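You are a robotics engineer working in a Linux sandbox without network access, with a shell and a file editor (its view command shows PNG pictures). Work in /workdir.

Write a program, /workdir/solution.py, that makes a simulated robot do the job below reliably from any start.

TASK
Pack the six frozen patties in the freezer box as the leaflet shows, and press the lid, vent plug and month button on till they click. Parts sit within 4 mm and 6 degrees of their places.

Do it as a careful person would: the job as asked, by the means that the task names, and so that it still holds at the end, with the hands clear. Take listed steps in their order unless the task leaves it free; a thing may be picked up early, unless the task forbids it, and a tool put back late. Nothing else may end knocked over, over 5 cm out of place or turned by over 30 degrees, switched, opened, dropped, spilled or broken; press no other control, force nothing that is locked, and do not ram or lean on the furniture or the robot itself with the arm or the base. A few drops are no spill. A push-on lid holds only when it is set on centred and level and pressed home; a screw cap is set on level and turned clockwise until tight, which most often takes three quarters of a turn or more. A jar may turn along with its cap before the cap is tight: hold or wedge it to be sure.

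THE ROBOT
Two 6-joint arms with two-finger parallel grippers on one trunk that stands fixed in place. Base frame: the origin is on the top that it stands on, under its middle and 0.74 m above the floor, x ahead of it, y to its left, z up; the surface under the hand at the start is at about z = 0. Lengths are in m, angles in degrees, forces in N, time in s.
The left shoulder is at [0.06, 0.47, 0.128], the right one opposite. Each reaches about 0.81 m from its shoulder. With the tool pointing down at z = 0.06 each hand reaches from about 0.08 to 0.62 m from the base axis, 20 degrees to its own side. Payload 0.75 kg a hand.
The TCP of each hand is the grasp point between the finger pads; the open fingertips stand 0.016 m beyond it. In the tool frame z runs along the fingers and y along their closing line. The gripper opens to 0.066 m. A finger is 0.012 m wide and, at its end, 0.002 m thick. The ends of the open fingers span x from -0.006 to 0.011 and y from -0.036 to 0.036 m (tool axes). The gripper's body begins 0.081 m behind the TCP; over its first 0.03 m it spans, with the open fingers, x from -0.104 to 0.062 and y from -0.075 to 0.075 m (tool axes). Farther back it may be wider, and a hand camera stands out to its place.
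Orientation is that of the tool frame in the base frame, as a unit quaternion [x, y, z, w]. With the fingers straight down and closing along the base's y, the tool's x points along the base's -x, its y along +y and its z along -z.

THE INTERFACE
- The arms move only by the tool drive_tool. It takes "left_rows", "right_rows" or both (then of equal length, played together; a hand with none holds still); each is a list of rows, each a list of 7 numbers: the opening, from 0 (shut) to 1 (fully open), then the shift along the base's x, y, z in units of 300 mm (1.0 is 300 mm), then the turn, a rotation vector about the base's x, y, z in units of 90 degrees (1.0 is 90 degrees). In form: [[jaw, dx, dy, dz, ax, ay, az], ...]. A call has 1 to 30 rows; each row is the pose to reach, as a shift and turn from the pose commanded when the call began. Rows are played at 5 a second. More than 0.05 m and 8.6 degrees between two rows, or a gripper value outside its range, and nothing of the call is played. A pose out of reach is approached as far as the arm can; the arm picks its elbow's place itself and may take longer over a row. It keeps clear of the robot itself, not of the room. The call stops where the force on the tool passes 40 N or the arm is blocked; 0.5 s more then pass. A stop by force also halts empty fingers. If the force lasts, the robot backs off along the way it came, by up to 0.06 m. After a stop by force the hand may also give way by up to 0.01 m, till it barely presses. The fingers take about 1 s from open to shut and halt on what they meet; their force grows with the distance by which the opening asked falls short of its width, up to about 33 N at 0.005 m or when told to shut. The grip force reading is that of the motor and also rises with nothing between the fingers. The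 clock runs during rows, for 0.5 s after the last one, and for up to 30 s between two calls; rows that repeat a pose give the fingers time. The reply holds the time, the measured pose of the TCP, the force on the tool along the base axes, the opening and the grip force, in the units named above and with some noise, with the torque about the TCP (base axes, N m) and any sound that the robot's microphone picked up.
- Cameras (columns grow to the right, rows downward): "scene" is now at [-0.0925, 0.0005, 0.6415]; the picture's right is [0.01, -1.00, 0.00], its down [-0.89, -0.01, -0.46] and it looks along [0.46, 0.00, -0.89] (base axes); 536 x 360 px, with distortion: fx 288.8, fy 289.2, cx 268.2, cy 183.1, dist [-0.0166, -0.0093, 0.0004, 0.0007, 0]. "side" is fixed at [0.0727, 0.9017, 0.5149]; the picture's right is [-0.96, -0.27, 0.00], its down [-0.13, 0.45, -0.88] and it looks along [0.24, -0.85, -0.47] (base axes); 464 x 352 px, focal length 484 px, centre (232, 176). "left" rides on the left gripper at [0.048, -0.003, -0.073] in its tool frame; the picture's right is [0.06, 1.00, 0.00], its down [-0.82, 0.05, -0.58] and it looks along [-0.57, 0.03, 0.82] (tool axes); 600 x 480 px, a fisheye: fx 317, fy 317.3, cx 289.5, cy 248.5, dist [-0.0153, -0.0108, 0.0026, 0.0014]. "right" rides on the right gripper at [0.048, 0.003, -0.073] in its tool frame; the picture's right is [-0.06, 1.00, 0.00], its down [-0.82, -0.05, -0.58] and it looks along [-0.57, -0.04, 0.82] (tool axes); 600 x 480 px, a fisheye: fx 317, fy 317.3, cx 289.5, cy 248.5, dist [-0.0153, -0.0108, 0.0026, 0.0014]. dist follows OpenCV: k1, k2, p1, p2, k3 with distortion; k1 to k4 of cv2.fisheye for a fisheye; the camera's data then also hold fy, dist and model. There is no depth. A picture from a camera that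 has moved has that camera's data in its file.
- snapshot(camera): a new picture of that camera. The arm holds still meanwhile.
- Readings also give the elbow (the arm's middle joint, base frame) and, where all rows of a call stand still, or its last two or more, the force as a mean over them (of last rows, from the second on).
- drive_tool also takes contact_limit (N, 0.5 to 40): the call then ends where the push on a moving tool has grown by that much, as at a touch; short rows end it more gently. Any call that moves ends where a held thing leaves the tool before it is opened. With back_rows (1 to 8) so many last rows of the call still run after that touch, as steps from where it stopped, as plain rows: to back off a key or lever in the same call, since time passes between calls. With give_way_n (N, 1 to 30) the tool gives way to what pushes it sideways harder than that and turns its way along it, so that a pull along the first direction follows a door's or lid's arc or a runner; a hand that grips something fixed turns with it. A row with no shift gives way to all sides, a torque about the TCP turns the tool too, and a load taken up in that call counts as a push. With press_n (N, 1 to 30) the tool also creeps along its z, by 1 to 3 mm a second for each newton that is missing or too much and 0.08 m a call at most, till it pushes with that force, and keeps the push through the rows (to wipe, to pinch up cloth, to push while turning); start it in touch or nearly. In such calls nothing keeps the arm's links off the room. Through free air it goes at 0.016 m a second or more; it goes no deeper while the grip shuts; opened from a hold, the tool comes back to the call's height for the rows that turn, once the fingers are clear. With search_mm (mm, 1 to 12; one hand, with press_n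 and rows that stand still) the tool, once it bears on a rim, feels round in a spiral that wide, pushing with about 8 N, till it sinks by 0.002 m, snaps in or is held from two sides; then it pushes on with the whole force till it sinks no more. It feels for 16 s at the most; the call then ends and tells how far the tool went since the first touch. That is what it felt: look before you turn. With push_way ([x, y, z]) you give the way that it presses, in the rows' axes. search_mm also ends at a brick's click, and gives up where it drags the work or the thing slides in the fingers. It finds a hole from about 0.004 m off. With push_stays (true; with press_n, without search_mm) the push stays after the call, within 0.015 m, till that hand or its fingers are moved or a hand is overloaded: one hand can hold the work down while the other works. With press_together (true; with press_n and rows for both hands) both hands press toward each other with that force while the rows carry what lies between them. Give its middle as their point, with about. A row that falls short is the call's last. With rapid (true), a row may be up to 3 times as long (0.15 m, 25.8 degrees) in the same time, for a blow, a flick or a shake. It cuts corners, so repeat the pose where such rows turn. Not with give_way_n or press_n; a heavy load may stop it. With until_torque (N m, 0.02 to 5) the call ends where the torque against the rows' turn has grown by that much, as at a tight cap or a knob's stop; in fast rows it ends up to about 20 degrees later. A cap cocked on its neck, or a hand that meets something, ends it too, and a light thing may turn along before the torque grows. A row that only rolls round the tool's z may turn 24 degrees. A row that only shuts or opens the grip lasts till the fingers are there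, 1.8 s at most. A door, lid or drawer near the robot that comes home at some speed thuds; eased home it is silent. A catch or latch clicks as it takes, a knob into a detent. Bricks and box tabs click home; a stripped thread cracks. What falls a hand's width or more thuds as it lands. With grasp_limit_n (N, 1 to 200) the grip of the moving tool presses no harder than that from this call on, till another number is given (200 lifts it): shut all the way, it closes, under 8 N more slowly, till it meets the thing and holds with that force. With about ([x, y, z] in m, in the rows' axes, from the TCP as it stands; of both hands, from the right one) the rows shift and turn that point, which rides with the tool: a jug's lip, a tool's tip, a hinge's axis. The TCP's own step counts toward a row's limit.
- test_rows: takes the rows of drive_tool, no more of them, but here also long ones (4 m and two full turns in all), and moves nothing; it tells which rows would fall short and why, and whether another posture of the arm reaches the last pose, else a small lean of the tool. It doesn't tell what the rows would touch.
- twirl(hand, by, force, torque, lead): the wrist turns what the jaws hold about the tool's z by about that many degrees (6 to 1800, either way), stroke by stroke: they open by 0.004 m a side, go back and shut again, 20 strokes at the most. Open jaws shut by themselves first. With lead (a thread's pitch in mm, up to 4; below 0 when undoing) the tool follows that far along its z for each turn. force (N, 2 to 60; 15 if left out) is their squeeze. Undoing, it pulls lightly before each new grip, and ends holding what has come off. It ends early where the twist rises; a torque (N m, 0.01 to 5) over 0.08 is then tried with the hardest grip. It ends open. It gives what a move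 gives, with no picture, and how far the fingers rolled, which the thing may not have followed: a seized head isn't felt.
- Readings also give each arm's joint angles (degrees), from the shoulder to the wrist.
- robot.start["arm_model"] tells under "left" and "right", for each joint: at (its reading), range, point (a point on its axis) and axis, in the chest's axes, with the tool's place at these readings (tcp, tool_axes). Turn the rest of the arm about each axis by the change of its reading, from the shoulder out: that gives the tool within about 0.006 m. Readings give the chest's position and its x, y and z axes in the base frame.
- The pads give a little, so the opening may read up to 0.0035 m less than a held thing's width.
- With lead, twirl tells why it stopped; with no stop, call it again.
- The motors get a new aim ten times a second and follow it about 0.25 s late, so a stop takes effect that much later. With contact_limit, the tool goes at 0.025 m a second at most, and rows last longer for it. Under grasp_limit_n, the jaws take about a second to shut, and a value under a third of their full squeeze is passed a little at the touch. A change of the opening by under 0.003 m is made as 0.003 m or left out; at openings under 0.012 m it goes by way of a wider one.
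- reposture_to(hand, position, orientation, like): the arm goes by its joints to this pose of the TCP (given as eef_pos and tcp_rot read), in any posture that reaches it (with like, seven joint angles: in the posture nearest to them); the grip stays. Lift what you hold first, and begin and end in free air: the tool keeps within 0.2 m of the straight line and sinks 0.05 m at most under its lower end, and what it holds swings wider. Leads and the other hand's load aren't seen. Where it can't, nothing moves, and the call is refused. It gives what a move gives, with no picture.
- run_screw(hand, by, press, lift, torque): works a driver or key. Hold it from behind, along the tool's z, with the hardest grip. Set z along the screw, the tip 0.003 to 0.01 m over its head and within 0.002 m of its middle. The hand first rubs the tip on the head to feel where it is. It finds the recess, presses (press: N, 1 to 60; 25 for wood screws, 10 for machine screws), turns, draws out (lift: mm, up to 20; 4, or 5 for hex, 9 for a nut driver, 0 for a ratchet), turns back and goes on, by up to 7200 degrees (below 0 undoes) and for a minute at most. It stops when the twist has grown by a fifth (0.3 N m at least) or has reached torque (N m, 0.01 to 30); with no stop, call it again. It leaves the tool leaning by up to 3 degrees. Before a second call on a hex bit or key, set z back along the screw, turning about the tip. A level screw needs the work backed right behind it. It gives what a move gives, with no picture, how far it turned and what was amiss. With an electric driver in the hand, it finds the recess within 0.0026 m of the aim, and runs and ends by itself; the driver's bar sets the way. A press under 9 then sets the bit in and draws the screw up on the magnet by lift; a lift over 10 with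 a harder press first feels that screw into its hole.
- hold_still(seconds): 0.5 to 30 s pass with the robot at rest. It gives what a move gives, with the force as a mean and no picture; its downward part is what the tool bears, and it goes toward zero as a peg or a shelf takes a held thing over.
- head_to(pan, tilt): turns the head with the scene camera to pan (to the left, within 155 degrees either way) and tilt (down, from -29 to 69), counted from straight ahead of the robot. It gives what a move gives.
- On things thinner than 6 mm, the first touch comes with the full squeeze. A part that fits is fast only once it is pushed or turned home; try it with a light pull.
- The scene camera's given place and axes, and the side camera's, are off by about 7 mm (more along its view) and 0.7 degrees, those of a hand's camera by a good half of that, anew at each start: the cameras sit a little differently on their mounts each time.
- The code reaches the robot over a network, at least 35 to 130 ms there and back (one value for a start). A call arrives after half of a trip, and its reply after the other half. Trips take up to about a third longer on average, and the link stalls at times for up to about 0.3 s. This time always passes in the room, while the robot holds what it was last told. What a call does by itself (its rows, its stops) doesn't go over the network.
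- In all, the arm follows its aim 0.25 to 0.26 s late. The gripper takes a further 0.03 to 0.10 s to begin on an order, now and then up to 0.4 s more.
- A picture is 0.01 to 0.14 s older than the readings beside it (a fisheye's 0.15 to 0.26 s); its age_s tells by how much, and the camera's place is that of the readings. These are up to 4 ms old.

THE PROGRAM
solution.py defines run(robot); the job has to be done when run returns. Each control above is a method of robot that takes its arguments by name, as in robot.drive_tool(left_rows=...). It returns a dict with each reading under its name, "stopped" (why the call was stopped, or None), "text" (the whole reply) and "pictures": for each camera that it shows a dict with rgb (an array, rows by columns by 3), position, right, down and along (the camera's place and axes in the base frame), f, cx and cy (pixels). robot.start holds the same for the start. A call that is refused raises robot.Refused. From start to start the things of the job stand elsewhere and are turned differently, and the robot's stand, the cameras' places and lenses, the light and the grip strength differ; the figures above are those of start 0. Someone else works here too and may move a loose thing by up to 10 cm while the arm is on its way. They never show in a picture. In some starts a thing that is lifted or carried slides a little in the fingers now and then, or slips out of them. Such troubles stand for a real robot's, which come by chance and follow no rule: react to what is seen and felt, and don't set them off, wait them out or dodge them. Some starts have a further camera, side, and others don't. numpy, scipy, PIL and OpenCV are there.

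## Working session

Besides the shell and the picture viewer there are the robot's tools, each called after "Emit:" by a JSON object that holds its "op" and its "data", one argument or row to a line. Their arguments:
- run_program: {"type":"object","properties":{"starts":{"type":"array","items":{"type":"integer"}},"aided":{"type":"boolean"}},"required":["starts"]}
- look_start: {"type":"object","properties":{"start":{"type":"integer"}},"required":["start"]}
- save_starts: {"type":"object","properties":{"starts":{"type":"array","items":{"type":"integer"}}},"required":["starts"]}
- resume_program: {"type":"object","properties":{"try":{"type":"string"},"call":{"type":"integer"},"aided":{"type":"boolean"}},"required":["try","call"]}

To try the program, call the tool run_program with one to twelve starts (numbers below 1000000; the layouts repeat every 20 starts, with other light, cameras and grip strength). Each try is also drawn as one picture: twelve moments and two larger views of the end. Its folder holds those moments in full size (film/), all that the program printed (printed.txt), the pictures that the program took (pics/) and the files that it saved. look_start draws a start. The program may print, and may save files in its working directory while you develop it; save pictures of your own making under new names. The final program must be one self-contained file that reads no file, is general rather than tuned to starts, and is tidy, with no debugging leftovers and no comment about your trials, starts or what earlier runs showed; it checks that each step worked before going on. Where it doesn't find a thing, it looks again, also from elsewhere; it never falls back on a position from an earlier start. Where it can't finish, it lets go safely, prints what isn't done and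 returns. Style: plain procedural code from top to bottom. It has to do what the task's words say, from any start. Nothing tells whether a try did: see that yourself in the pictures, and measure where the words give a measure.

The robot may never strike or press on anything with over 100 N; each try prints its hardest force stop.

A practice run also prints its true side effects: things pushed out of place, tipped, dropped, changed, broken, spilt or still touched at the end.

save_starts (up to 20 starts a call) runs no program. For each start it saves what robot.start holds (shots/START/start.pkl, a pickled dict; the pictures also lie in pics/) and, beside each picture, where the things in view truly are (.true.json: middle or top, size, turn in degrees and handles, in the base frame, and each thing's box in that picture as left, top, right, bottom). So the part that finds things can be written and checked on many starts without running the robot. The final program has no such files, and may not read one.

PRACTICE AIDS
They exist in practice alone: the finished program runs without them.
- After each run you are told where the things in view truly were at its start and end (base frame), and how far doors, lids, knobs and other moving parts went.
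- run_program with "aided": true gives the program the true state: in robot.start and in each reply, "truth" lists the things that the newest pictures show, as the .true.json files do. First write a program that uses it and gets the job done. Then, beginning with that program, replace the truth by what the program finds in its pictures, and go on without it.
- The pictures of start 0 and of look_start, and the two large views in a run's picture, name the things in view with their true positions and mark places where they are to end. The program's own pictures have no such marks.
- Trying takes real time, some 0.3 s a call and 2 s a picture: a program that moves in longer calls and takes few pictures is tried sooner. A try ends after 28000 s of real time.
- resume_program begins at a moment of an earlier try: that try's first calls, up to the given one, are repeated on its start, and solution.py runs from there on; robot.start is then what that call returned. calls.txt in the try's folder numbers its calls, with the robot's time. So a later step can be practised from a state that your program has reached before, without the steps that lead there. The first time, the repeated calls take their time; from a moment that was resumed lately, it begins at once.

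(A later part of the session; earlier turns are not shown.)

```bash
cd /workdir && wc -l src/*.py dev/hooks.py && cat src/a_geom.py src/d_arm.py
```

```text
  177 src/a_geom.py
  241 src/b_edges.py
   90 src/c_find.py
  276 src/d_arm.py
  136 src/e_look.py
  479 src/f_job.py
  108 dev/hooks.py
 1507 total
from itertools import product

import cv2
import numpy as np
from numpy.linalg import inv, norm
from scipy.spatial import ConvexHull
from scipy.spatial.transform import Rotation

# ---------------------------------------------------------------- poses

UP = np.array([0.0, 0.0, 1.0])
FINGERS_DOWN = np.diag([-1.0, 1.0, -1.0, 1.0])


def twist(d):
    """The pose with shift d[:3] and rotation vector d[3:]."""
    pose = np.eye(4)
    pose[:3, :3] = cv2.Rodrigues(np.array(d[3:6], float))[0]
    pose[:3, 3] = d[:3]
    return pose


def untwist(pose):
    return np.r_[pose[:3, 3], Rotation.from_matrix(pose[:3, :3]).as_rotvec()]


def frame(x=0.0, y=0.0, z=0.0, yaw=0.0):
    return twist([x, y, z, 0.0, 0.0, np.radians(yaw)])


def from_axes(axes, position):
    return twist(np.r_[position, Rotation.from_matrix(np.array(axes).T).as_rotvec()])


def gap(goal, pose):
    """Shift and turn, in base axes, that take pose to goal."""
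    turn = Rotation.from_matrix(goal[:3, :3] @ pose[:3, :3].T).as_rotvec()
    return np.r_[goal[:3, 3] - pose[:3, 3], turn]


def shifted(pose, d):
    """The pose shifted by d[:3] and turned by d[3:], both in base axes."""
    out = pose.copy()
    out[:3, 3] += d[:3]
    if len(d) > 3:
        out[:3, :3] = Rotation.from_rotvec(d[3:]).as_matrix() @ pose[:3, :3]
    return out


def at_height(pose, z):
    return shifted(pose, [0, 0, z - pose[2, 3]])


def mapped(pose, points):
    return np.asarray(points) @ pose[:3, :3].T + pose[:3, 3]


def yaw_of(pose):
    """Turn about the vertical in degrees; holds for things and for the tool pointing down."""
    return np.degrees(np.arctan2(-pose[0, 1], pose[1, 1]))


def tilt_of(pose):
    return np.degrees(np.arccos(min(1.0, abs(pose[2, 2]))))


def levelled(pose):
    return frame(*pose[:3, 3], yaw_of(pose))


def wrapped(angle, period=360.0):
    return (angle + period / 2) % period - period / 2


def apart(a, b):
    """Level distance between two poses."""
    return norm(a[:2, 3] - b[:2, 3])


# ---------------------------------------------------------------- cameras


def camera_pose(pic):
    return from_axes([pic["right"], pic["down"], pic["along"]], pic["position"])


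def project(pic, points):
    """Pixels of points given in the camera's frame."""
    x, y, z = points[..., 0], points[..., 1], points[..., 2]
    k = pic.get("dist", np.zeros(5))
    if pic.get("model") == "fisheye":
        r = np.hypot(x, y) + 1e-12
        t = np.minimum(np.arctan2(r, z), 1.5)
        t2 = t * t
        scale = t * (1 + t2 * (k[0] + t2 * (k[1] + t2 * (k[2] + t2 * k[3])))) / r
        a, b = x * scale, y * scale
    else:
        a, b = x / np.maximum(z, 1e-3), y / np.maximum(z, 1e-3)
        r2 = np.minimum(a * a + b * b, 2.5)
        scale = 1 + r2 * (k[0] + r2 * (k[1] + r2 * k[4]))
        a, b = (a * scale + 2 * k[2] * a * b + k[3] * (r2 + 2 * a * a),
                b * scale + k[2] * (r2 + 2 * b * b) + 2 * k[3] * a * b)
    return np.stack([pic["f"] * a + pic["cx"], pic.get("fy", pic["f"]) * b + pic["cy"]], -1)


def in_picture(pic, uv, margin=4):
    rows, cols = pic["rgb"].shape[:2]
    ok = (uv[..., 0] > margin) & (uv[..., 0] < cols - 1 - margin)
    ok &= (uv[..., 1] > margin) & (uv[..., 1] < rows - 1 - margin)
    if pic.get("model") == "fisheye":
        ok &= np.hypot(uv[..., 0] - pic["cx"], uv[..., 1] - pic["cy"]) < pic["f"]
    return ok


def sample(image, uv):
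    """The image's values at a two-dimensional array of pixels."""
    uv = uv.astype(np.float32)
    return cv2.remap(image, uv[..., 0], uv[..., 1], cv2.INTER_LINEAR, borderMode=cv2.BORDER_REPLICATE)


def smooth(pic, sigma=0.7):
    key = ("smooth", sigma)
    if key not in pic:
        pic[key] = cv2.GaussianBlur(pic["rgb"].astype(np.float32), (0, 0), sigma)
    return pic[key]


# ---------------------------------------------------------------- solids that hide what lies behind them


def solid(points, grow=0.0):
    """The planes that bound the convex hull of the points."""
    planes = np.unique(np.round(ConvexHull(points).equations, 7), axis=0)
    planes[:, 3] -= grow
    return planes


def block(cx, cy, hx, hy, z0, z1, grow=0.0):
    return solid([[cx + a * hx, cy + b * hy, z] for a in (1, -1) for b in (1, -1) for z in (z0, z1)], grow)


def drum(cx, cy, radius, z0, z1, grow=0.0):
    turn = np.arange(16) * np.pi / 8
    return solid([[cx + radius * np.cos(a), cy + radius * np.sin(a), z] for a in turn for z in (z0, z1)], grow)


def blocked(planes, eye, points, reach=1.0):
    """Whether the line from the eye, up to reach times the way to each point, meets the solid."""
    start = planes[:, :3] @ eye + planes[:, 3]
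    rate = (points - eye) @ planes[:, :3].T
    t = -start / np.where(abs(rate) < 1e-12, 1e-12, rate)
    return np.maximum(np.where(rate < 0, t, 0).max(1), 0) < np.minimum(np.where(rate >= 0, t, 99).min(1), reach)


def hidden(covers, points):
    """Which points (camera frame) lie behind one of the covers, each a pose and its solids."""
    out = np.zeros(len(points), bool)
    for pose, solids in covers:
        back = inv(pose)
        local = mapped(back, points)
        for planes in solids:
            out |= blocked(planes, back[:3, 3], local)
    return out


def gripper_solids(opening):
    blade = [[0.008, 0, 0.016], [-0.0023, 0, 0.016], [0.008, 0.002, 0.016], [-0.0023, 0.002, 0.016],
             [-0.0207, 0.005, -0.035], [-0.0207, 0.02, -0.035], [0.0136, 0.0163, -0.015], [0.0136, 0, -0.015],
             [0.016, 0, -0.035], [0.016, 0.02, -0.035]]
    root = [[x, y, z] for y in (0.003, 0.023) for x, z in
            [(0.016, -0.026), (0.027, -0.036), (0.029, -0.046), (0.024, -0.085), (-0.028, -0.085), (-0.028, -0.048),
             (-0.0207, -0.035)]]
    solids = [solid((np.array(part) + [0, opening / 2, 0]) * [1, side, 1], 0.0013)
              for part in (blade, root) for side in (1, -1)]
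    return solids + [block(-0.041, 0, 0.069, 0.09, -0.12, -0.079)]


# ---------------------------------------------------------------- the arms
# An arm's state is what its readings get wrong (six joint offsets, a twist of the tool and a height),
# followed by x, y, z and yaw of the thing that its camera looked at last.

JOINTS = [0, 1, 3, 4, 5, 6]
PLAY = np.radians([0.16, 0.82, 0.37, 0.11, 0.14, 0.15])  # how far friction lets each joint trail its command
STICKING = np.radians(0.2)  # and how much farther before a joint at rest breaks loose
STATE_SPREAD = np.r_[np.radians([1.2, 0.9, 0.9, 2.8, 1.8, 1.2]), [0.002] * 3, np.radians([0.7, 0.7, 1.5]), 0.002, np.ones(4)]
FULL_OPENING = 0.066
PAD_X = 0.0028  # the middle of the fingertips along the tool's x
ARM_LENGTH, HAND_LENGTH = 0.604, 0.2  # from the shoulder to the wrist, and from there to the TCP
FOOT_RADIUS = 0.1235  # the robot lets the TCP come no nearer to an arm's first axis
TRAVEL_HEIGHT = 0.14
WRIST_RANGE = 165.0
GRIP_FORCE, PRESS_FORCE = 15.0, 34.0
GRIP_WIDTH = {"box": 0.0026, "rack": 0.0073, "lid": 0.0155, "patty": 0.0525, "plug": 0.0228, "button": 0.0347}
ROW_UNITS = np.array([0.3] * 3 + [np.pi / 2] * 3)
BODY = np.array([[x, y, -0.081] for x in np.linspace(-0.104, 0.062, 7) for y in np.linspace(-0.075, 0.075, 7)])


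class Trouble(Exception):
    """A step did not work."""


def new_arm(start, name):
    model = start["arm_model"][name]
    chest = from_axes(start["chest axes"], start["chest position"])
    axes = np.array(model["axis"])[JOINTS] @ chest[:3, :3].T
    arm = {"name": name, "axes": axes / norm(axes, axis=1)[:, None], "points": mapped(chest, model["point"])[JOINTS],
           "zero": np.radians(model["at"])[JOINTS], "range": np.radians(model["range"])[JOINTS],
           "zero pose": chest @ from_axes(model["tool_axes"], model["tcp"]),
           "state": np.zeros(17), "cov": np.diag(STATE_SPREAD ** 2), "linked": None,
           "play": np.zeros(6), "jaw": FULL_OPENING, "held": None}
    take_readings(arm, start)
    arm["mount"] = arm["stated mount"] = inv(chain(arm, arm["joints"])[0]) @ camera_pose(start["pictures"][name])
    return arm


def chain(arm, joints):
    """The tool's pose as it is read at these joint angles, and how it moves with each of them."""
    pose, axes, points = np.eye(4), [], []
    for axis, point, angle in zip(arm["axes"], arm["points"], joints - arm["zero"]):
        axes.append(pose[:3, :3] @ axis)
        points.append(mapped(pose, point))
        turn = twist(np.r_[0, 0, 0, axis * angle])
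        turn[:3, 3] = point - turn[:3, :3] @ point
        pose = pose @ turn
    pose = pose @ arm["zero pose"]
    return pose, np.c_[np.cross(axes, pose[:3, 3] - np.array(points)), axes].T


def solve_chain(arm, pose, joints):
    for _ in range(20):
        reached, rate = chain(arm, joints)
        miss = gap(pose, reached)
        if norm(miss) < 2e-5:
            return joints
        joints = joints + np.clip(np.linalg.solve(rate.T @ rate + 1e-6 * np.eye(6), rate.T @ miss), -0.3, 0.3)
    raise Trouble("a place is out of the %s arm's reach" % arm["name"])


def tool_pose(arm, state=None):
    """Where the tool truly is, as far as the arm's errors are known."""
    state = arm["state"] if state is None else state
    return frame(z=state[12]) @ chain(arm, arm["joints"] + state[:6])[0] @ twist(state[6:12])


def joints_for(arm, pose, joints):
    state = arm["state"]
    return solve_chain(arm, frame(z=-state[12]) @ pose @ inv(twist(state[6:12])), joints + state[:6]) - state[:6]


def take_readings(arm, reply):
    """Joint angles that agree best with both the angles and the pose that were read, each of them rounded."""
    name = arm["name"]
    pose = twist(np.r_[reply[name + "_eef_pos"], Rotation.from_quat(reply[name + "_tcp_rot"]).as_rotvec()])
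    joints = np.radians(reply[name + "_joint angles"])[JOINTS]
    reached, rate = chain(arm, joints)
    weight = np.array([100.0] * 3 + [0.7] * 3)
    arm["joints"] = joints + np.linalg.solve((rate.T * weight) @ rate + np.eye(6), (rate.T * weight) @ gap(pose, reached))
    arm["opening"] = reply[name + "_opening"]
    arm["force"] = np.array(reply.get(name + "_mean force", reply[name + "_ft_force"]))


def unrolled(arm, pose):
    """A pose as bearing and distance from the shoulder, height, turn of the wrist and lean of the tool."""
    dx, dy = pose[:2, 3] - arm["points"][0, :2]
    bearing, yaw = np.degrees(np.arctan2(dy, dx)), yaw_of(pose)
    lean = untwist(inv(frame(yaw=yaw) @ FINGERS_DOWN) @ pose)[3:]
    return np.r_[bearing, np.hypot(dx, dy), pose[2, 3], wrapped(yaw - bearing), lean]


def rolled(arm, parts):
    upright = frame(*arm["points"][0, :2], 0, parts[0]) @ frame(parts[1], 0, parts[2], parts[3]) @ FINGERS_DOWN
    return upright @ twist(np.r_[0, 0, 0, parts[4:]])


def spare_reach(arm, pose):
    """How much farther from the shoulder the arm could hold the tool."""
    return ARM_LENGTH - norm(mapped(pose, [0, 0, -HAND_LENGTH]) - arm["points"][1])


def within_reach(arm, pose):
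    """The pose, drawn in where the arm is too short and pushed out where the fingers would come too near its foot."""
    parts = unrolled(arm, pose)
    parts[1] += min(spare_reach(arm, pose) - 0.008, 0)
    if parts[1] < 0.15 and parts[2] < 0.11:
        as_read = chain(arm, joints_for(arm, pose, arm["joints"]))[0]
        parts[1] += max(FOOT_RADIUS - unrolled(arm, as_read)[1], 0)
    return rolled(arm, parts)


def led(play, step):
    """How far the command must lead each joint after this step of the joints."""
    bound = np.maximum(PLAY, np.minimum(abs(play), PLAY + STICKING) - abs(step))
    return np.clip(play + 8 * step, -bound, bound)


def let_go(arm):
    """Notes that the held thing has left the fingers, and where."""
    arm["held"]["pose"] = levelled(tool_pose(arm) @ arm["grip"])
    arm["held"] = arm["linked"] = None


def send(rig, arm, commands, still=1, **options):
    """Plays a list of joint commands as rows, and keeps track of how far the command leads the joints."""
    commands = [arm["joints"] + arm["play"]] + commands
    commands += commands[-1:] * still
    poses = [chain(arm, command)[0] for command in commands]
    rows = [[arm["jaw"] / FULL_OPENING] + (gap(pose, poses[0]) / ROW_UNITS).tolist() for pose in poses[1:]]
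    reply = rig["robot"].drive_tool(**{arm["name"] + "_rows": rows}, **options)
    take_readings(arm, reply)
    arm["play"] = commands[-1] - arm["joints"]
    rig["clicks"] += any("snap" in line or "click" in line for line in reply["text"].split("\n") if "heard" in line)
    if reply["stopped"]:
        arm["play"] = np.zeros(6)
    thing = arm["held"]
    if thing and (arm["opening"] < GRIP_WIDTH[thing["kind"]] / 2 or "left the tool" in (reply["stopped"] or "")):
        let_go(arm)
        raise Trouble("the %s slipped out of the fingers" % thing["kind"])
    if reply["stopped"]:
        raise Trouble("the %s arm was %s" % (arm["name"], reply["stopped"]))


def drive(rig, arm, path):
    """Plays a list of tool poses, leading each joint by what its friction holds back."""
    began = joints = arm["joints"]
    play, commands = arm["play"], []
    for pose in path:
        goal = joints_for(arm, pose, joints)
        joints, play = goal, led(play, goal - joints)
        commands.append(joints + play)
    send(rig, arm, commands)
    sliding = (abs(arm["joints"] - began) > 0.002) & (abs(play) >= PLAY)
    arm["play"] = np.where(sliding, play, np.clip(arm["play"], -PLAY - STICKING, PLAY + STICKING))


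def between(arm, start, goal, share):
    """A pose on the way from start to goal: nearly a straight line, but never close past the shoulder."""
    a, b = unrolled(arm, start), unrolled(arm, goal)
    parts, swing = a + (b - a) * share, np.radians(b[0] - a[0])
    parts[1] = max(parts[1] * np.cos(swing / 2) / np.cos(swing * (share - 0.5)), min(a[1], b[1], 0.28))
    return rolled(arm, parts)


def move(rig, arm, goal, step=0.035):
    """Eases the tool to the goal, by at most about step in a row."""
    here, goal = tool_pose(arm), within_reach(arm, goal)
    start, end = unrolled(arm, here), unrolled(arm, goal)
    way = end - start
    length = norm([np.radians(way[0]) * max(start[1], end[1]), way[1], way[2]])
    turn = max(norm([way[0] + way[3], *np.degrees(way[4:])]), abs(way[3]) / 2)
    count = int(1.5 * max(length / step, turn / 7.0)) + 4
    if count > 27:
        move(rig, arm, between(arm, here, goal, 0.5), step)
        return move(rig, arm, goal, step)
    drive(rig, arm, [between(arm, here, goal, s * s * (3 - 2 * s)) for s in np.arange(1, count + 1) / count])


def settle(rig, arm, goal, within=0.0006):
    """Moves to the goal and corrects until the tool is there sideways."""
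    goal = within_reach(arm, goal)
    for _ in range(7):
        move(rig, arm, goal, 0.015)
        miss = gap(goal, tool_pose(arm))
        if max(norm(miss[:2]), abs(miss[2]) / 4, norm(miss[3:]) * 0.08) < within:
            break


def lower(rig, arm, goal, step):
    """Straight down to the goal in short steps; gives the height that is left where something is in the way."""
    left, stalls = tool_pose(arm)[2, 3] - goal[2, 3], 0
    while left > 0.0015 and stalls < 2:
        force, aim = arm["force"][2], left - left / np.ceil(left / step)
        move(rig, arm, shifted(goal, aim * UP), 0.01)
        before, left = left, tool_pose(arm)[2, 3] - goal[2, 3]
        stalls += (left > (before + aim) / 2) + 2 * (left > aim + 0.002 and arm["force"][2] > max(force, 0) + 8)
    return left


def rise(rig, arm, height, step=0.035):
    """Straight up; the first stretch is made in short moves, each of which keeps the tool on its line."""
    start = tool_pose(arm)
    for z in start[2, 3] + np.array([0.008, 0.025]):
        if z < height - 0.01:
            move(rig, arm, at_height(start, z), 0.01)
    if start[2, 3] < height - 0.005:
        move(rig, arm, at_height(start, height), step)


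def bear_down(rig, arm, spot, deeper):
    """Pushes a little harder and keeps the tip over the spot. Only shoulder and elbow are loaded, so the wrist stays put."""
    rate = chain(arm, arm["joints"])[1]
    load = rate[2] * [0, 1, 1, 0, 0, 0]
    drift = gap(at_height(spot, tool_pose(arm)[2, 3]), tool_pose(arm))
    more = 0.5 * np.linalg.solve(rate, drift) - deeper * load / (load @ load)
    send(rig, arm, [arm["joints"] + arm["play"] + share * more for share in (0.5, 1.0)], still=2)


def press(rig, arm, lowest):
    """Pushes down harder and harder until a click is heard."""
    clicks, spot = rig["clicks"], tool_pose(arm)
    for _ in range(45):
        if rig["clicks"] > clicks or arm["force"][2] > PRESS_FORCE or tool_pose(arm)[2, 3] < lowest:
            break
        bear_down(rig, arm, spot, 0.002)
    move(rig, arm, at_height(spot, tool_pose(arm)[2, 3]), 0.01)


def drag(rig, arm, shift):
    """Bears lightly on what lies under the fingertips and draws it along by the level shift."""
    spot = tool_pose(arm)
    for _ in range(3):
        bear_down(rig, arm, spot, 0.002)
    spot = shifted(spot, shift)
    for _ in range(14):
        if gap(spot, tool_pose(arm))[:2] @ shift[:2] < 0.0003 * norm(shift[:2]):
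            break
        bear_down(rig, arm, spot, 0.0)
    move(rig, arm, tool_pose(arm), 0.01)


def set_jaw(rig, arm, opening):
    arm["jaw"] = opening
    send(rig, arm, [], still=3, grasp_limit_n=GRIP_FORCE)


def room(rig, arm, pose):
    """The least distance from the gripper's body to the head's post, the arm's own foot and the leaning leaflet."""
    points = mapped(pose, BODY)
    post = norm(points[:, :2], axis=1) - 0.035
    foot = norm(points[:, :2] - arm["points"][0, :2], axis=1) - 0.055
    leaflet = np.maximum(rig["leaflet"][0] + 0.3 * points[:, 2] - points[:, 0],
                         abs(points[:, 1] - rig["leaflet"][1]) - LEAFLET_HALF_WIDTH)
    return min(post.min(), foot.min(), leaflet.min())


def travel(rig, arm, goal, height=TRAVEL_HEIGHT):
    """Up to the height, over to the goal and down to it. Where room is short, the wrist turns out in the open."""
    rise(rig, arm, height)
    here, over = tool_pose(arm), at_height(goal, max(height, goal[2, 3]))
    rooms = [room(rig, arm, between(arm, here, over, share)) for share in np.linspace(0, 1, 25)]
    if min(rooms) < min(rooms[0], rooms[-1], 0.025) - 0.003:
        for end in (here, over):
            open_place = np.array([-35 * np.sign(arm["points"][0, 1]), 0.3, over[2, 3], unrolled(arm, end)[3], 0, 0, 0])
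            move(rig, arm, rolled(arm, open_place))
    move(rig, arm, over)
    if goal[2, 3] < height:
        move(rig, arm, goal)


def park(rig, arm, outward=0.0):
    """Takes the hand aside, out of the head's view and the other hand's way."""
    goal = rolled(arm, np.array([outward * np.sign(arm["points"][0, 1]), 0.23, 0.21, 0, 0, 0, 0]))
    if norm(gap(goal, tool_pose(arm))[:3]) > 0.03:
        travel(rig, arm, goal)
```

```bash
cd /workdir && cat src/f_job.py
```

```text
# ---------------------------------------------------------------- the survey

ORDER = ["rack", "patty", "patty"] * 3 + ["lid", "plug", "button"]
PUSH_FITS = ("lid", "plug", "button")
SIGHT_HEIGHT = {"lid": 0.016, "rack": 0.008, "patty": 0.012, "plug": 0.009, "button": 0.009}
# the TCP's height over the thing's origin, where that origin lies along the tool's x, and the opening before the grip
GRIPS = {"rack": (0.026, -0.008, 0.022), "lid": (0.02, -0.008, 0.036), "patty": (0.0262, PAD_X, FULL_OPENING),
         "plug": (0.0205, PAD_X, 0.038), "button": (0.0205, PAD_X, 0.05)}


def loose_thing(kind, place):
    """A part that lies on the table or on a tray."""
    height = 0.002 + LID_DEPTH * (kind == "lid")
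    return {"kind": kind, "pose": at_height(place, height), "rests at": height, "height spread": 0.002}


def hand_over(pose, yaw, height, x=PAD_X):
    """The tool pointing down at this height over the pose, whose origin then lies at the tool's x."""
    return frame(*pose[:2, 3], pose[2, 3] + height, yaw) @ FINGERS_DOWN @ frame(x=-x)


def leaned(pose, lean):
    """The tool leaned by some degrees about the line through its fingertips, whose lower corners keep their height."""
    tips = frame(x=PAD_X, z=0.016)
    return shifted(pose @ tips @ twist([0, 0, 0, 0, np.radians(lean), 0]) @ inv(tips), 0.00008 * abs(lean) * UP)


def nearest_arm(rig, pose):
    return min(rig["arms"], key=lambda arm: norm(pose[:2, 3] - arm["points"][0, :2]))


def make_way(rig, arm):
    for other in rig["arms"]:
        if other is not arm:
            park(rig, other)


def ease(rig, arm, pose):
    """How well the arm can hold the tool like this: by reach and room round the hand, then by a wrist near its middle."""
    _, distance, _, wrist, _, lean, _ = unrolled(arm, pose)
    sine, cosine = np.sin(np.radians(wrist)), np.cos(np.radians(wrist))
    # The robot keeps its gripper's body off the arm's foot; that body is narrowest on the camera's side.
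    off_foot = distance - 0.147 - 0.047 * min(1.3 * abs(sine), 1) + 0.046 * lean * cosine
    return (min(room(rig, arm, pose), 0.03) + min(spare_reach(arm, pose) - 0.02, 0) + 10 * min(off_foot, 0)
            - 0.01 * abs(wrist) / 180 - (abs(wrist) > WRIST_RANGE))


def packed(rig, kind):
    return [thing for thing in rig["packed"] if thing["kind"] == kind]


def loose(rig, kind):
    return [thing for thing in rig["loose"] if thing["kind"] == kind]


def failures_at(rig, place):
    """The tool's poses at which something has gone wrong over this place."""
    return [pose for pose in rig["failures"] if apart(pose, place) < 0.03]


def outer_part(rig):
    """What shows of the box from above: the lid once it is on."""
    return (packed(rig, "lid") or [rig["box"]])[0]


def carry_along(rig, thing):
    """The box and all in it follow one of its parts that has been located anew."""
    rig["box"]["pose"] = thing["pose"] @ inv(thing["seat"])
    for part in rig["packed"]:
        part["pose"] = rig["box"]["pose"] @ part["seat"]


def look_at_box(rig, arm, span):
    """Locates the box from above, with the fingers across its long axis, as they bring racks and lid."""
    outer = outer_part(rig)
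    make_way(rig, arm)
    arm["jaw"] = FULL_OPENING
    view = max((hand_over(outer["pose"], yaw_of(outer["pose"]) + turn, 0.075) for turn in (90, -90)),
               key=lambda pose: ease(rig, arm, pose))
    travel(rig, arm, view)
    look_at(rig, arm, outer, span, packed(rig, "plug"))
    carry_along(rig, outer)
    rig["last arm"] = arm


def survey(rig, wanted):
    """Finds the box and the loose parts with the head's camera, from one side after another till the wanted kind shows."""
    box, outer, box_found = rig["box"], outer_part(rig), False
    for pan, outward in ((4, 0), (22, 30), (-18, -20)):
        for arm in rig["arms"]:
            park(rig, arm, outward)
        rig["robot"].head_to(pan=pan, tilt=60)
        pic = rig["robot"].snapshot(camera="scene")["pictures"]["scene"]
        rig["leaflet"] = sight_leaflet(pic)
        reach = np.min([norm(GRID[..., :2] - arm["points"][0, :2], axis=-1) for arm in rig["arms"]], axis=0)
        allowed = (GRID[..., 0] < rig["leaflet"][0]) | (abs(GRID[..., 1] - rig["leaflet"][1]) > LEAFLET_HALF_WIDTH + 0.03)
        allowed &= (reach > 0.08) & (reach < 0.66) & (GRID[..., 0] > -0.07)
        near = abs(GRID[..., 1]) < 0.35 if box["pose"] is None else outside("box", box["pose"], GRID) < 0.07
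        if outer is box:
            places = sight_box(pic, allowed & near, bool(rig["packed"]))
        else:
            places = sightings(pic, "lid", outer["rests at"], near)
        for place in places:
            known = outer["pose"]
            turn = 0 if known is None or abs(wrapped(yaw_of(place) - yaw_of(known))) < 90 else 180
            outer["pose"] = place @ frame(yaw=turn)
            try:
                look_at_box(rig, nearest_arm(rig, place), 0.045)
                break
            except Trouble:
                outer["pose"] = known
        else:
            continue
        # The hand has seen the box more exactly; the head's picture is shifted to agree with it.
        error = (outer["pose"] - place)[:3, 3] * [1, 1, 0]
        pic["position"] = np.array(pic["position"]) + error
        rig["leaflet"] = rig["leaflet"] + error[:2]
        back = inv(box["pose"])
        behind_box = blocked(block(0, 0, LID_X, LID_Y, -BOX_HEIGHT, 0.01, 0.004), mapped(back, pic["position"]),
                             mapped(back, GRID.reshape(-1, 3))).reshape(allowed.shape)
        rig["bare"] = (likeness(tints_at(pic, 0.006), "wood") > 0.4) | behind_box
        rig["loose"] = []
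        for kind, height in SIGHT_HEIGHT.items():
            places = sightings(pic, kind, height, allowed & ~behind_box)
            places.sort(key=lambda pose: len(failures_at(rig, pose)) // 2)
            for pose in places[:ORDER.count(kind) - len(packed(rig, kind))]:
                rig["loose"].append(loose_thing(kind, pose))
                allowed &= outside(kind, pose, GRID) > 0
        if wanted is None or loose(rig, wanted):
            return
        box_found = True
    if not box_found or wanted not in RADIUS:
        raise Trouble("the %s is nowhere to be seen" % (wanted if box_found else "box"))
    # The box may hide a small thing from the head; a hand is sent to look behind it.
    places = [shifted(box["pose"], [BOX_X + 0.04, y, 0]) for y in (-0.04, 0.04)]
    rig["loose"].append(loose_thing(wanted, min(places, key=lambda pose: len(failures_at(rig, pose)))))


# ---------------------------------------------------------------- bringing the box within reach of both hands


def box_ease(rig, pose):
    """How much reach and room both hands have to spare over the two ends of a box that stands like this."""
    ends = [hand_over(pose @ frame(x=x), yaw_of(pose) + 90, 0.06) for x in PEG_X.values()]
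    return min(min(spare_reach(arm, end), norm(end[:2, 3]) - 0.115) for arm in rig["arms"] for end in ends)


def box_spot(rig):
    """A bare spot on the table where both hands reach the box well."""
    taken = ~rig["bare"]
    for thing in rig["loose"]:
        taken |= outside(thing["kind"], thing["pose"], GRID) < 0.012
    taken = GRID[cv2.morphologyEx(taken.astype(np.uint8), cv2.MORPH_OPEN, np.ones((3, 3))) > 0]
    taken = taken[(abs(taken[:, 0] - 0.22) < 0.2) & (abs(taken[:, 1]) < 0.2)]
    spots = [frame(x, y, BOX_HEIGHT) for x in np.arange(0.19, 0.26, 0.01) for y in np.arange(-0.07, 0.071, 0.005)]
    margins = [(box_ease(rig, spot), np.min(outside("box", spot, taken), initial=0.04)) for spot in spots]
    return spots[np.argmax([min(pair) + 0.1 * sum(pair) for pair in margins])]


def box_holds(rig):
    """The ways to take the box, as tool poses in its frame: by the middle of a wall, or by the lid's handle."""
    if packed(rig, "lid"):
        return [hand_over(frame(z=LID_PLATE), yaw, GRIPS["lid"][0]) for yaw in (90, -90)]
    x, y = BOX_X - BOX_WALL / 2, BOX_Y - BOX_WALL / 2
    walls = [(frame(y=y), 0), (frame(y=-y), 0), (frame(x=x), 90), (frame(x=-x), 90)]
    return [hand_over(wall, yaw + flip, -0.002) for wall, yaw in walls for flip in (0, 180)]


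def bring_box(rig):
    """Sets the box down between the arms, its long axis pointing ahead, unless it stands well enough."""
    box, outer = rig["box"], outer_part(rig)
    goal = box_spot(rig) @ frame(yaw=180 * (abs(wrapped(yaw_of(box["pose"]))) > 90))
    turn = wrapped(yaw_of(goal) - yaw_of(box["pose"]))
    if abs(turn) < 20 and box_ease(rig, box["pose"]) > min(0.008, box_ease(rig, goal) - 0.015):
        return

    def merit(choice):
        arm, hold = choice
        ends = [shifted(pose @ hold, 0.04 * UP) for pose in (box["pose"], goal)]
        start, end = (unrolled(arm, pose) for pose in ends)
        long_way_round = abs(end[0] + end[3] - start[0] - start[3] - turn) > 90
        return min(ease(rig, arm, pose) for pose in ends) - 0.1 * abs(hold[0, 3]) - long_way_round

    arm, hold = max(((arm, hold) for arm in rig["arms"] for hold in box_holds(rig)), key=merit)
    make_way(rig, arm)
    arm["jaw"] = 0.02 if outer is box else GRIPS["lid"][2]
    for height, span in ((0.075, 0.03), (0.045, 0.01)):
        travel(rig, arm, shifted(box["pose"] @ hold, height * UP), BOX_HEIGHT + height)
        look_at(rig, arm, outer, span, packed(rig, "plug"))
        carry_along(rig, outer)
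    settle(rig, arm, shifted(box["pose"] @ hold, 0.025 * UP), 0.001)
    grasp(rig, arm, outer, box["pose"] @ hold)
    rise(rig, arm, tool_pose(arm)[2, 3] + 0.035, 0.015)
    down = goal @ outer["seat"] @ inv(arm["grip"])
    move(rig, arm, shifted(down, 0.035 * UP), 0.02)
    if lower(rig, arm, shifted(down, -0.001 * UP), 0.008) > 0.007:
        raise Trouble("something lies under the box")
    release(rig, arm)
    outer["pose"] = at_height(outer["pose"], outer["rests at"])
    look_at_box(rig, arm, 0.02)


# ---------------------------------------------------------------- picking up


def grasp(rig, arm, thing, pose):
    """Goes down round the thing, shuts the fingers and checks by their opening that they hold it."""
    if lower(rig, arm, pose, 0.009) > 0.004:
        raise Trouble("something is in the fingers' way at the %s" % thing["kind"])
    set_jaw(rig, arm, 0.0)
    if abs(arm["opening"] - GRIP_WIDTH[thing["kind"]]) > 0.0015 + 0.03 * GRIP_WIDTH[thing["kind"]]:
        raise Trouble("the fingers missed the %s" % thing["kind"])
    arm["held"], arm["linked"], arm["taken at"] = thing, None, at_height(within_reach(arm, pose), tool_pose(arm)[2, 3])
    arm["grip"] = inv(arm["taken at"]) @ thing["pose"]


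def release(rig, arm, gap_each_side=0.006):
    let_go(arm)
    set_jaw(rig, arm, min(arm["opening"] + 2 * gap_each_side, FULL_OPENING))
    rise(rig, arm, max(0.105, tool_pose(arm)[2, 3] + 0.03), 0.02)


def clutter(rig, arm, pic, thing, pose):
    """How much stands where the open fingers come down and shut: the box, or edges in the picture, such as a tray's rim."""
    half = GRIPS[thing["kind"]][2] / 2
    flanks = mapped(pose, [[x, side * y, -0.035] for x in (-0.028, 0.028) for y in (half, half + 0.025) for side in (1, -1)])
    cost = max(0.01 - outside("lid", rig["box"]["pose"], flanks).min(), 0) * 10 * (thing["rests at"] < 0.02)
    if pic is not None:
        tips = mapped(pose, [[x, side * y, 0.018] for x in np.linspace(-0.01, 0.016, 14)
                             for y in np.linspace(RADIUS[thing["kind"]], half + 0.009, 10) for side in (1, -1)])
        tips = mapped(inv(tool_pose(arm) @ arm["mount"]), tips)
        uv = project(pic, tips[~hidden(covers_for(arm, [thing]), tips)])[None]
        if uv.size:
            shades = np.log(np.array([sample(smooth(pic, 1.5), uv + step)[0] for step in ([2, 0], [-2, 0], [0, 2], [0, -2])]) + 15)
            slope = np.hypot(shades[0] - shades[1], shades[2] - shades[3]).max(-1)
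            hues = shades[0] - shades[0].mean(1, keepdims=True)
            cost += 0.3 * np.maximum(slope - 0.12, 0).mean() + 0.1 * np.maximum(norm(hues - np.median(hues, 0), axis=1) - 0.1, 0).mean()
    return cost


def grip_pose(thing, turn, lean):
    height, x, _ = GRIPS[thing["kind"]]
    return leaned(hand_over(thing["pose"], yaw_of(thing["pose"]) + turn, height, x), lean)


def best_grip(rig, arm, thing, pic=None):
    """The hand's turn against the thing and its lean, which lets it reach round things very near or far."""
    is_round = thing["kind"] in RADIUS

    def merit(grip):
        pose = grip_pose(thing, *grip)
        failures = sum(abs(wrapped(yaw_of(pose) - yaw_of(other), 180 if is_round else 360)) < 25
                       for other in failures_at(rig, pose))
        return (ease(rig, arm, pose) - 0.0004 * abs(grip[1]) - 0.02 * failures
                - (clutter(rig, arm, pic, thing, pose) if is_round else 0))

    leans = (0, 12, 25) if unrolled(arm, grip_pose(thing, 0, 0))[1] < 0.3 else (0, -8, -16)
    return max(product(range(0, 360, 10), leans) if is_round else [(90, 0), (270, 0)], key=merit)


def pick(rig, arm, thing):
    make_way(rig, arm)
    arm["jaw"] = FULL_OPENING
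    travel(rig, arm, at_height(grip_pose(thing, *best_grip(rig, arm, thing)), TRAVEL_HEIGHT))
    grip = best_grip(rig, arm, thing, look_at(rig, arm, thing, 0.045))
    arm["jaw"] = GRIPS[thing["kind"]][2]
    travel(rig, arm, shifted(grip_pose(thing, *grip), 0.04 * UP))
    look_at(rig, arm, thing, 0.012)
    settle(rig, arm, shifted(grip_pose(thing, *grip), 0.02 * UP), 0.001)
    grasp(rig, arm, thing, grip_pose(thing, *grip))
    rise(rig, arm, tool_pose(arm)[2, 3] + 0.04, 0.02)
    measure_grip(arm, take_picture(rig, arm))


# ---------------------------------------------------------------- setting in place

# The hand's turns against a seat: patties are held across the box, racks and lid along it.
SEAT_TURNS = {"patty": (0, 180), "rack": (90, 270), "lid": (90, 270), "plug": (90, 270, 0, 180), "button": (90, 270, 0, 180)}


def next_seat(rig, kind):
    """The part that takes the next thing of this kind, and the thing's place on it."""
    count = len(packed(rig, kind))
    if kind == "rack":
        return rig["box"], frame(z=BOX_FLOOR + count * RACK_HEIGHT - BOX_HEIGHT)
    if kind == "patty":
        return packed(rig, "rack")[-1], frame(x=RING_X * (-1) ** count, z=RACK_PLATE)
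    if kind == "lid":
        return rig["box"], frame(z=LID_PLATE)
    return packed(rig, "lid")[0], frame(x=PEG_X[kind])


def lying_on(rig, holder):
    return [] if holder is rig["box"] else [part for part in rig["packed"] if part["holder"] is holder]


def holding_at(arm, place, turn):
    """The tool's pose that brings the held thing to the place; a round one is held as it was taken."""
    if arm["held"]["kind"] in RADIUS:
        tool = frame(yaw=yaw_of(place) + turn - yaw_of(arm["taken at"])) @ arm["taken at"]
        return shifted(tool, place[:3, 3] - (tool @ arm["grip"])[:3, 3])
    return min((place @ frame(yaw=flip) @ inv(arm["grip"]) for flip in (0, 180)),
               key=lambda tool: abs(wrapped(yaw_of(tool) - yaw_of(place) - turn)))


def set_down(rig, arm, holder, seat):
    """Lines the held thing up over its seat by sight and lowers it there."""
    kind = arm["held"]["kind"]
    # The height at which the thing just clears the rim or the peg. Racks and lid are looked past, from a little ahead.
    clear = BOX_HEIGHT + {"lid": LID_DEPTH, "plug": 0.014, "button": 0.014}.get(kind, 0)
    views = ((0, 0.035), (0, 0.015)) if kind in RADIUS else ((-0.02, 0.045), (-0.016, 0.018))
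    turn = max(SEAT_TURNS[kind], key=lambda turn: ease(rig, arm, holding_at(arm, at_height(holder["pose"] @ seat, clear), turn)))

    def over(z):
        return holding_at(arm, at_height(holder["pose"] @ seat, z), turn)

    for _ in range(3):
        for (ahead, height), span in zip(views, (0.02, 0.006)):
            travel(rig, arm, over(clear + height) @ frame(x=ahead), over(clear + height)[2, 3])
            look_at(rig, arm, holder, span, lying_on(rig, holder))
        settle(rig, arm, over(clear + 0.008), 0.001)
        measure_grip(arm, take_picture(rig, arm))
        settle(rig, arm, over(clear + 0.003))
        goal = over((holder["pose"] @ seat)[2, 3] + (0.001 if kind in PUSH_FITS else -0.001))
        # Deeper down, the box is too narrow for the fingers to open round a patty; it sinks the last bit by itself.
        goal = at_height(goal, max(goal[2, 3], 0.039)) if kind == "patty" else goal
        if lower(rig, arm, over(clear - 0.006), 0.005) < 0.003 and lower(rig, arm, goal, 0.011) < 0.004:
            return
        rise(rig, arm, over(clear + 0.02)[2, 3], 0.015)
    raise Trouble("the %s does not go down to its seat" % kind)


def deliver(rig, arm, thing):
    """Takes a part to its seat. Once it has left the fingers there, even by a slip, it counts as packed but unchecked."""
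    kind = thing["kind"]
    holder, seat = next_seat(rig, kind)
    pick(rig, arm, thing)
    thing["clicks before"] = rig["clicks"]
    try:
        set_down(rig, arm, holder, seat)
        if kind == "lid" and not clicked(rig, thing):
            press(rig, arm, tool_pose(arm)[2, 3] - 0.008)
        release(rig, arm, 0.0018 if kind == "patty" else 0.006)
    finally:
        place = holder["pose"] @ seat
        if not arm["held"] and apart(thing["pose"], place) < 0.04:
            flip = 180 * (abs(wrapped(yaw_of(thing["pose"]) - yaw_of(place))) > 90)
            thing.update({"holder": holder, "seat": holder["seat"] @ seat @ frame(yaw=flip), "sits": False,
                          "rests at": place[2, 3], "height spread": 0.001 if kind in PEG_X else 0.003})
            rig["packed"].append(thing)


# ---------------------------------------------------------------- making sure that a part sits right


def clicked(rig, thing):
    return rig["clicks"] > thing["clicks before"]


def check_seat(rig, arm, thing):
    """Looks at the part packed last and its holder together; gives the part's place on the holder."""
    kind, holder = thing["kind"], thing["holder"]
    beside = [part for part in lying_on(rig, holder) if part is not thing]
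    arm["jaw"] = FULL_OPENING
    for turn, span in ((0, 0.012), (0, 0.04), (90, 0.04)):
        yaws = [yaw_of(tool_pose(arm)) + side * turn for side in (1, -1)]
        views = [at_height(hand_over(rig["box"]["pose"] @ thing["seat"], yaw, 0), TRAVEL_HEIGHT) for yaw in yaws]
        travel(rig, arm, max(views, key=lambda view: ease(rig, arm, view)))
        pic = take_picture(rig, arm) if kind == "lid" else look_at(rig, arm, holder, 0.012, lying_on(rig, holder))
        carry_along(rig, holder)
        place = thing["pose"]
        if locate(arm, pic, thing, span, beside):
            return place
    rig["packed"].pop()
    raise Trouble("the %s is not at its seat" % kind)


def touch(rig, arm, kind, place):
    """Brings the shut fingertips down till they all but touch the middle of a part that lies at this place."""
    top = hand_over(place, yaw_of(tool_pose(arm)), HEIGHT.get(kind, LID_HANDLE) + 0.019)
    set_jaw(rig, arm, 0.0)
    settle(rig, arm, shifted(top, 0.008 * UP))
    lower(rig, arm, top, 0.004)
    return top[2, 3]


def secure(rig, arm, thing):
    """Shifts a patty into its ring, presses a push fit home, or lifts a part and seats it anew, until it sits right."""
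    kind, presses = thing["kind"], 0
    for attempt in range(5):
        place = check_seat(rig, arm, thing)
        off = gap(thing["pose"], place)
        centred = norm(off[:2]) < (0.0022 + 0.0004 * attempt if kind == "patty" else 0.004)
        if clicked(rig, thing) if kind in PUSH_FITS else centred and abs(off[2]) < 0.005:
            thing.update({"sits": True, "height spread": 0.001})
            return
        if kind == "patty":
            touch(rig, arm, kind, thing["pose"] if off[2] > 0.004 else at_height(thing["pose"], place[2, 3]))
            drag(rig, arm, -off[:3])
        elif kind in PUSH_FITS and centred and presses < 2:
            presses += 1
            top = touch(rig, arm, kind, place)
            if not clicked(rig, thing):
                press(rig, arm, top - 0.011)
        else:
            presses = 0
            deliver(rig, arm, rig["packed"].pop())
        rise(rig, arm, TRAVEL_HEIGHT, 0.02)
    raise Trouble("the %s does not sit right" % kind)


# ---------------------------------------------------------------- the job


def put_back(rig, arm):
    """Sets a held thing down where it was taken, and leaves the hand open and high."""
    if arm["held"]:
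        travel(rig, arm, shifted(arm["taken at"], 0.03 * UP), TRAVEL_HEIGHT if arm["held"] is not outer_part(rig) else 0.11)
        lower(rig, arm, arm["taken at"], 0.008)
        release(rig, arm)
    if arm["jaw"] == 0:
        set_jaw(rig, arm, min(arm["opening"] + 0.004, FULL_OPENING))
    rise(rig, arm, TRAVEL_HEIGHT, 0.02)


def pack_next(rig, kind):
    """Packs one part of this kind, or goes on with the one that has not been checked yet."""
    unchecked = not all(part["sits"] for part in rig["packed"])
    if not loose(rig, kind):
        for arm in rig["arms"]:
            put_back(rig, arm)
        for arm in rig["arms"]:
            if arm["mount"] is arm["stated mount"]:
                make_way(rig, arm)
                calibrate_camera(rig, arm)
        survey(rig, None if unchecked else kind)
    if not unchecked:
        bring_box(rig)
        thing = max(loose(rig, kind), key=lambda thing: (thing["pose"][1, 3] > rig["leaflet"][1], -thing["pose"][0, 3]))
        rig["loose"] = [other for other in rig["loose"] if other is not thing]
        arm = nearest_arm(rig, thing["pose"])
        if kind in ("rack", "lid") or arm is not rig["last arm"]:
            look_at_box(rig, arm, 0.045)
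        deliver(rig, arm, thing)
    secure(rig, rig["last arm"], rig["packed"][-1])


def insist(rig, step, *arguments):
    """Tries a step until it works, each time with a new look at the table; tells whether it did."""
    for _ in range(6):
        try:
            step(rig, *arguments)
            return True
        except (Trouble, rig["robot"].Refused) as trouble:
            print("Trouble:", trouble)
            rig["loose"] = []
            rig["failures"] += [tool_pose(arm) for arm in rig["arms"] if tool_pose(arm)[2, 3] < 0.18]
    return False


def stand_clear(rig):
    for arm in rig["arms"]:
        put_back(rig, arm)
        park(rig, arm)


def run(robot):
    rig = {"robot": robot, "arms": [new_arm(robot.start, name) for name in ("right", "left")], "last arm": None,
           "box": {"kind": "box", "pose": None, "rests at": BOX_HEIGHT, "height spread": 0.0005, "seat": np.eye(4)},
           "leaflet": np.array([1.0, 0.0]), "loose": [], "packed": [], "failures": [], "clicks": 0}
    done = 0
    while done < len(ORDER) and insist(rig, pack_next, ORDER[done]):
        done += 1
    if not insist(rig, stand_clear):
        print("Not done: the hands are not clear.")
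    if done < len(ORDER):
        print("Not done: %s." % ", ".join(ORDER[done:]))
    else:
        print("The box is packed; lid, vent plug and month button have clicked home.")
```

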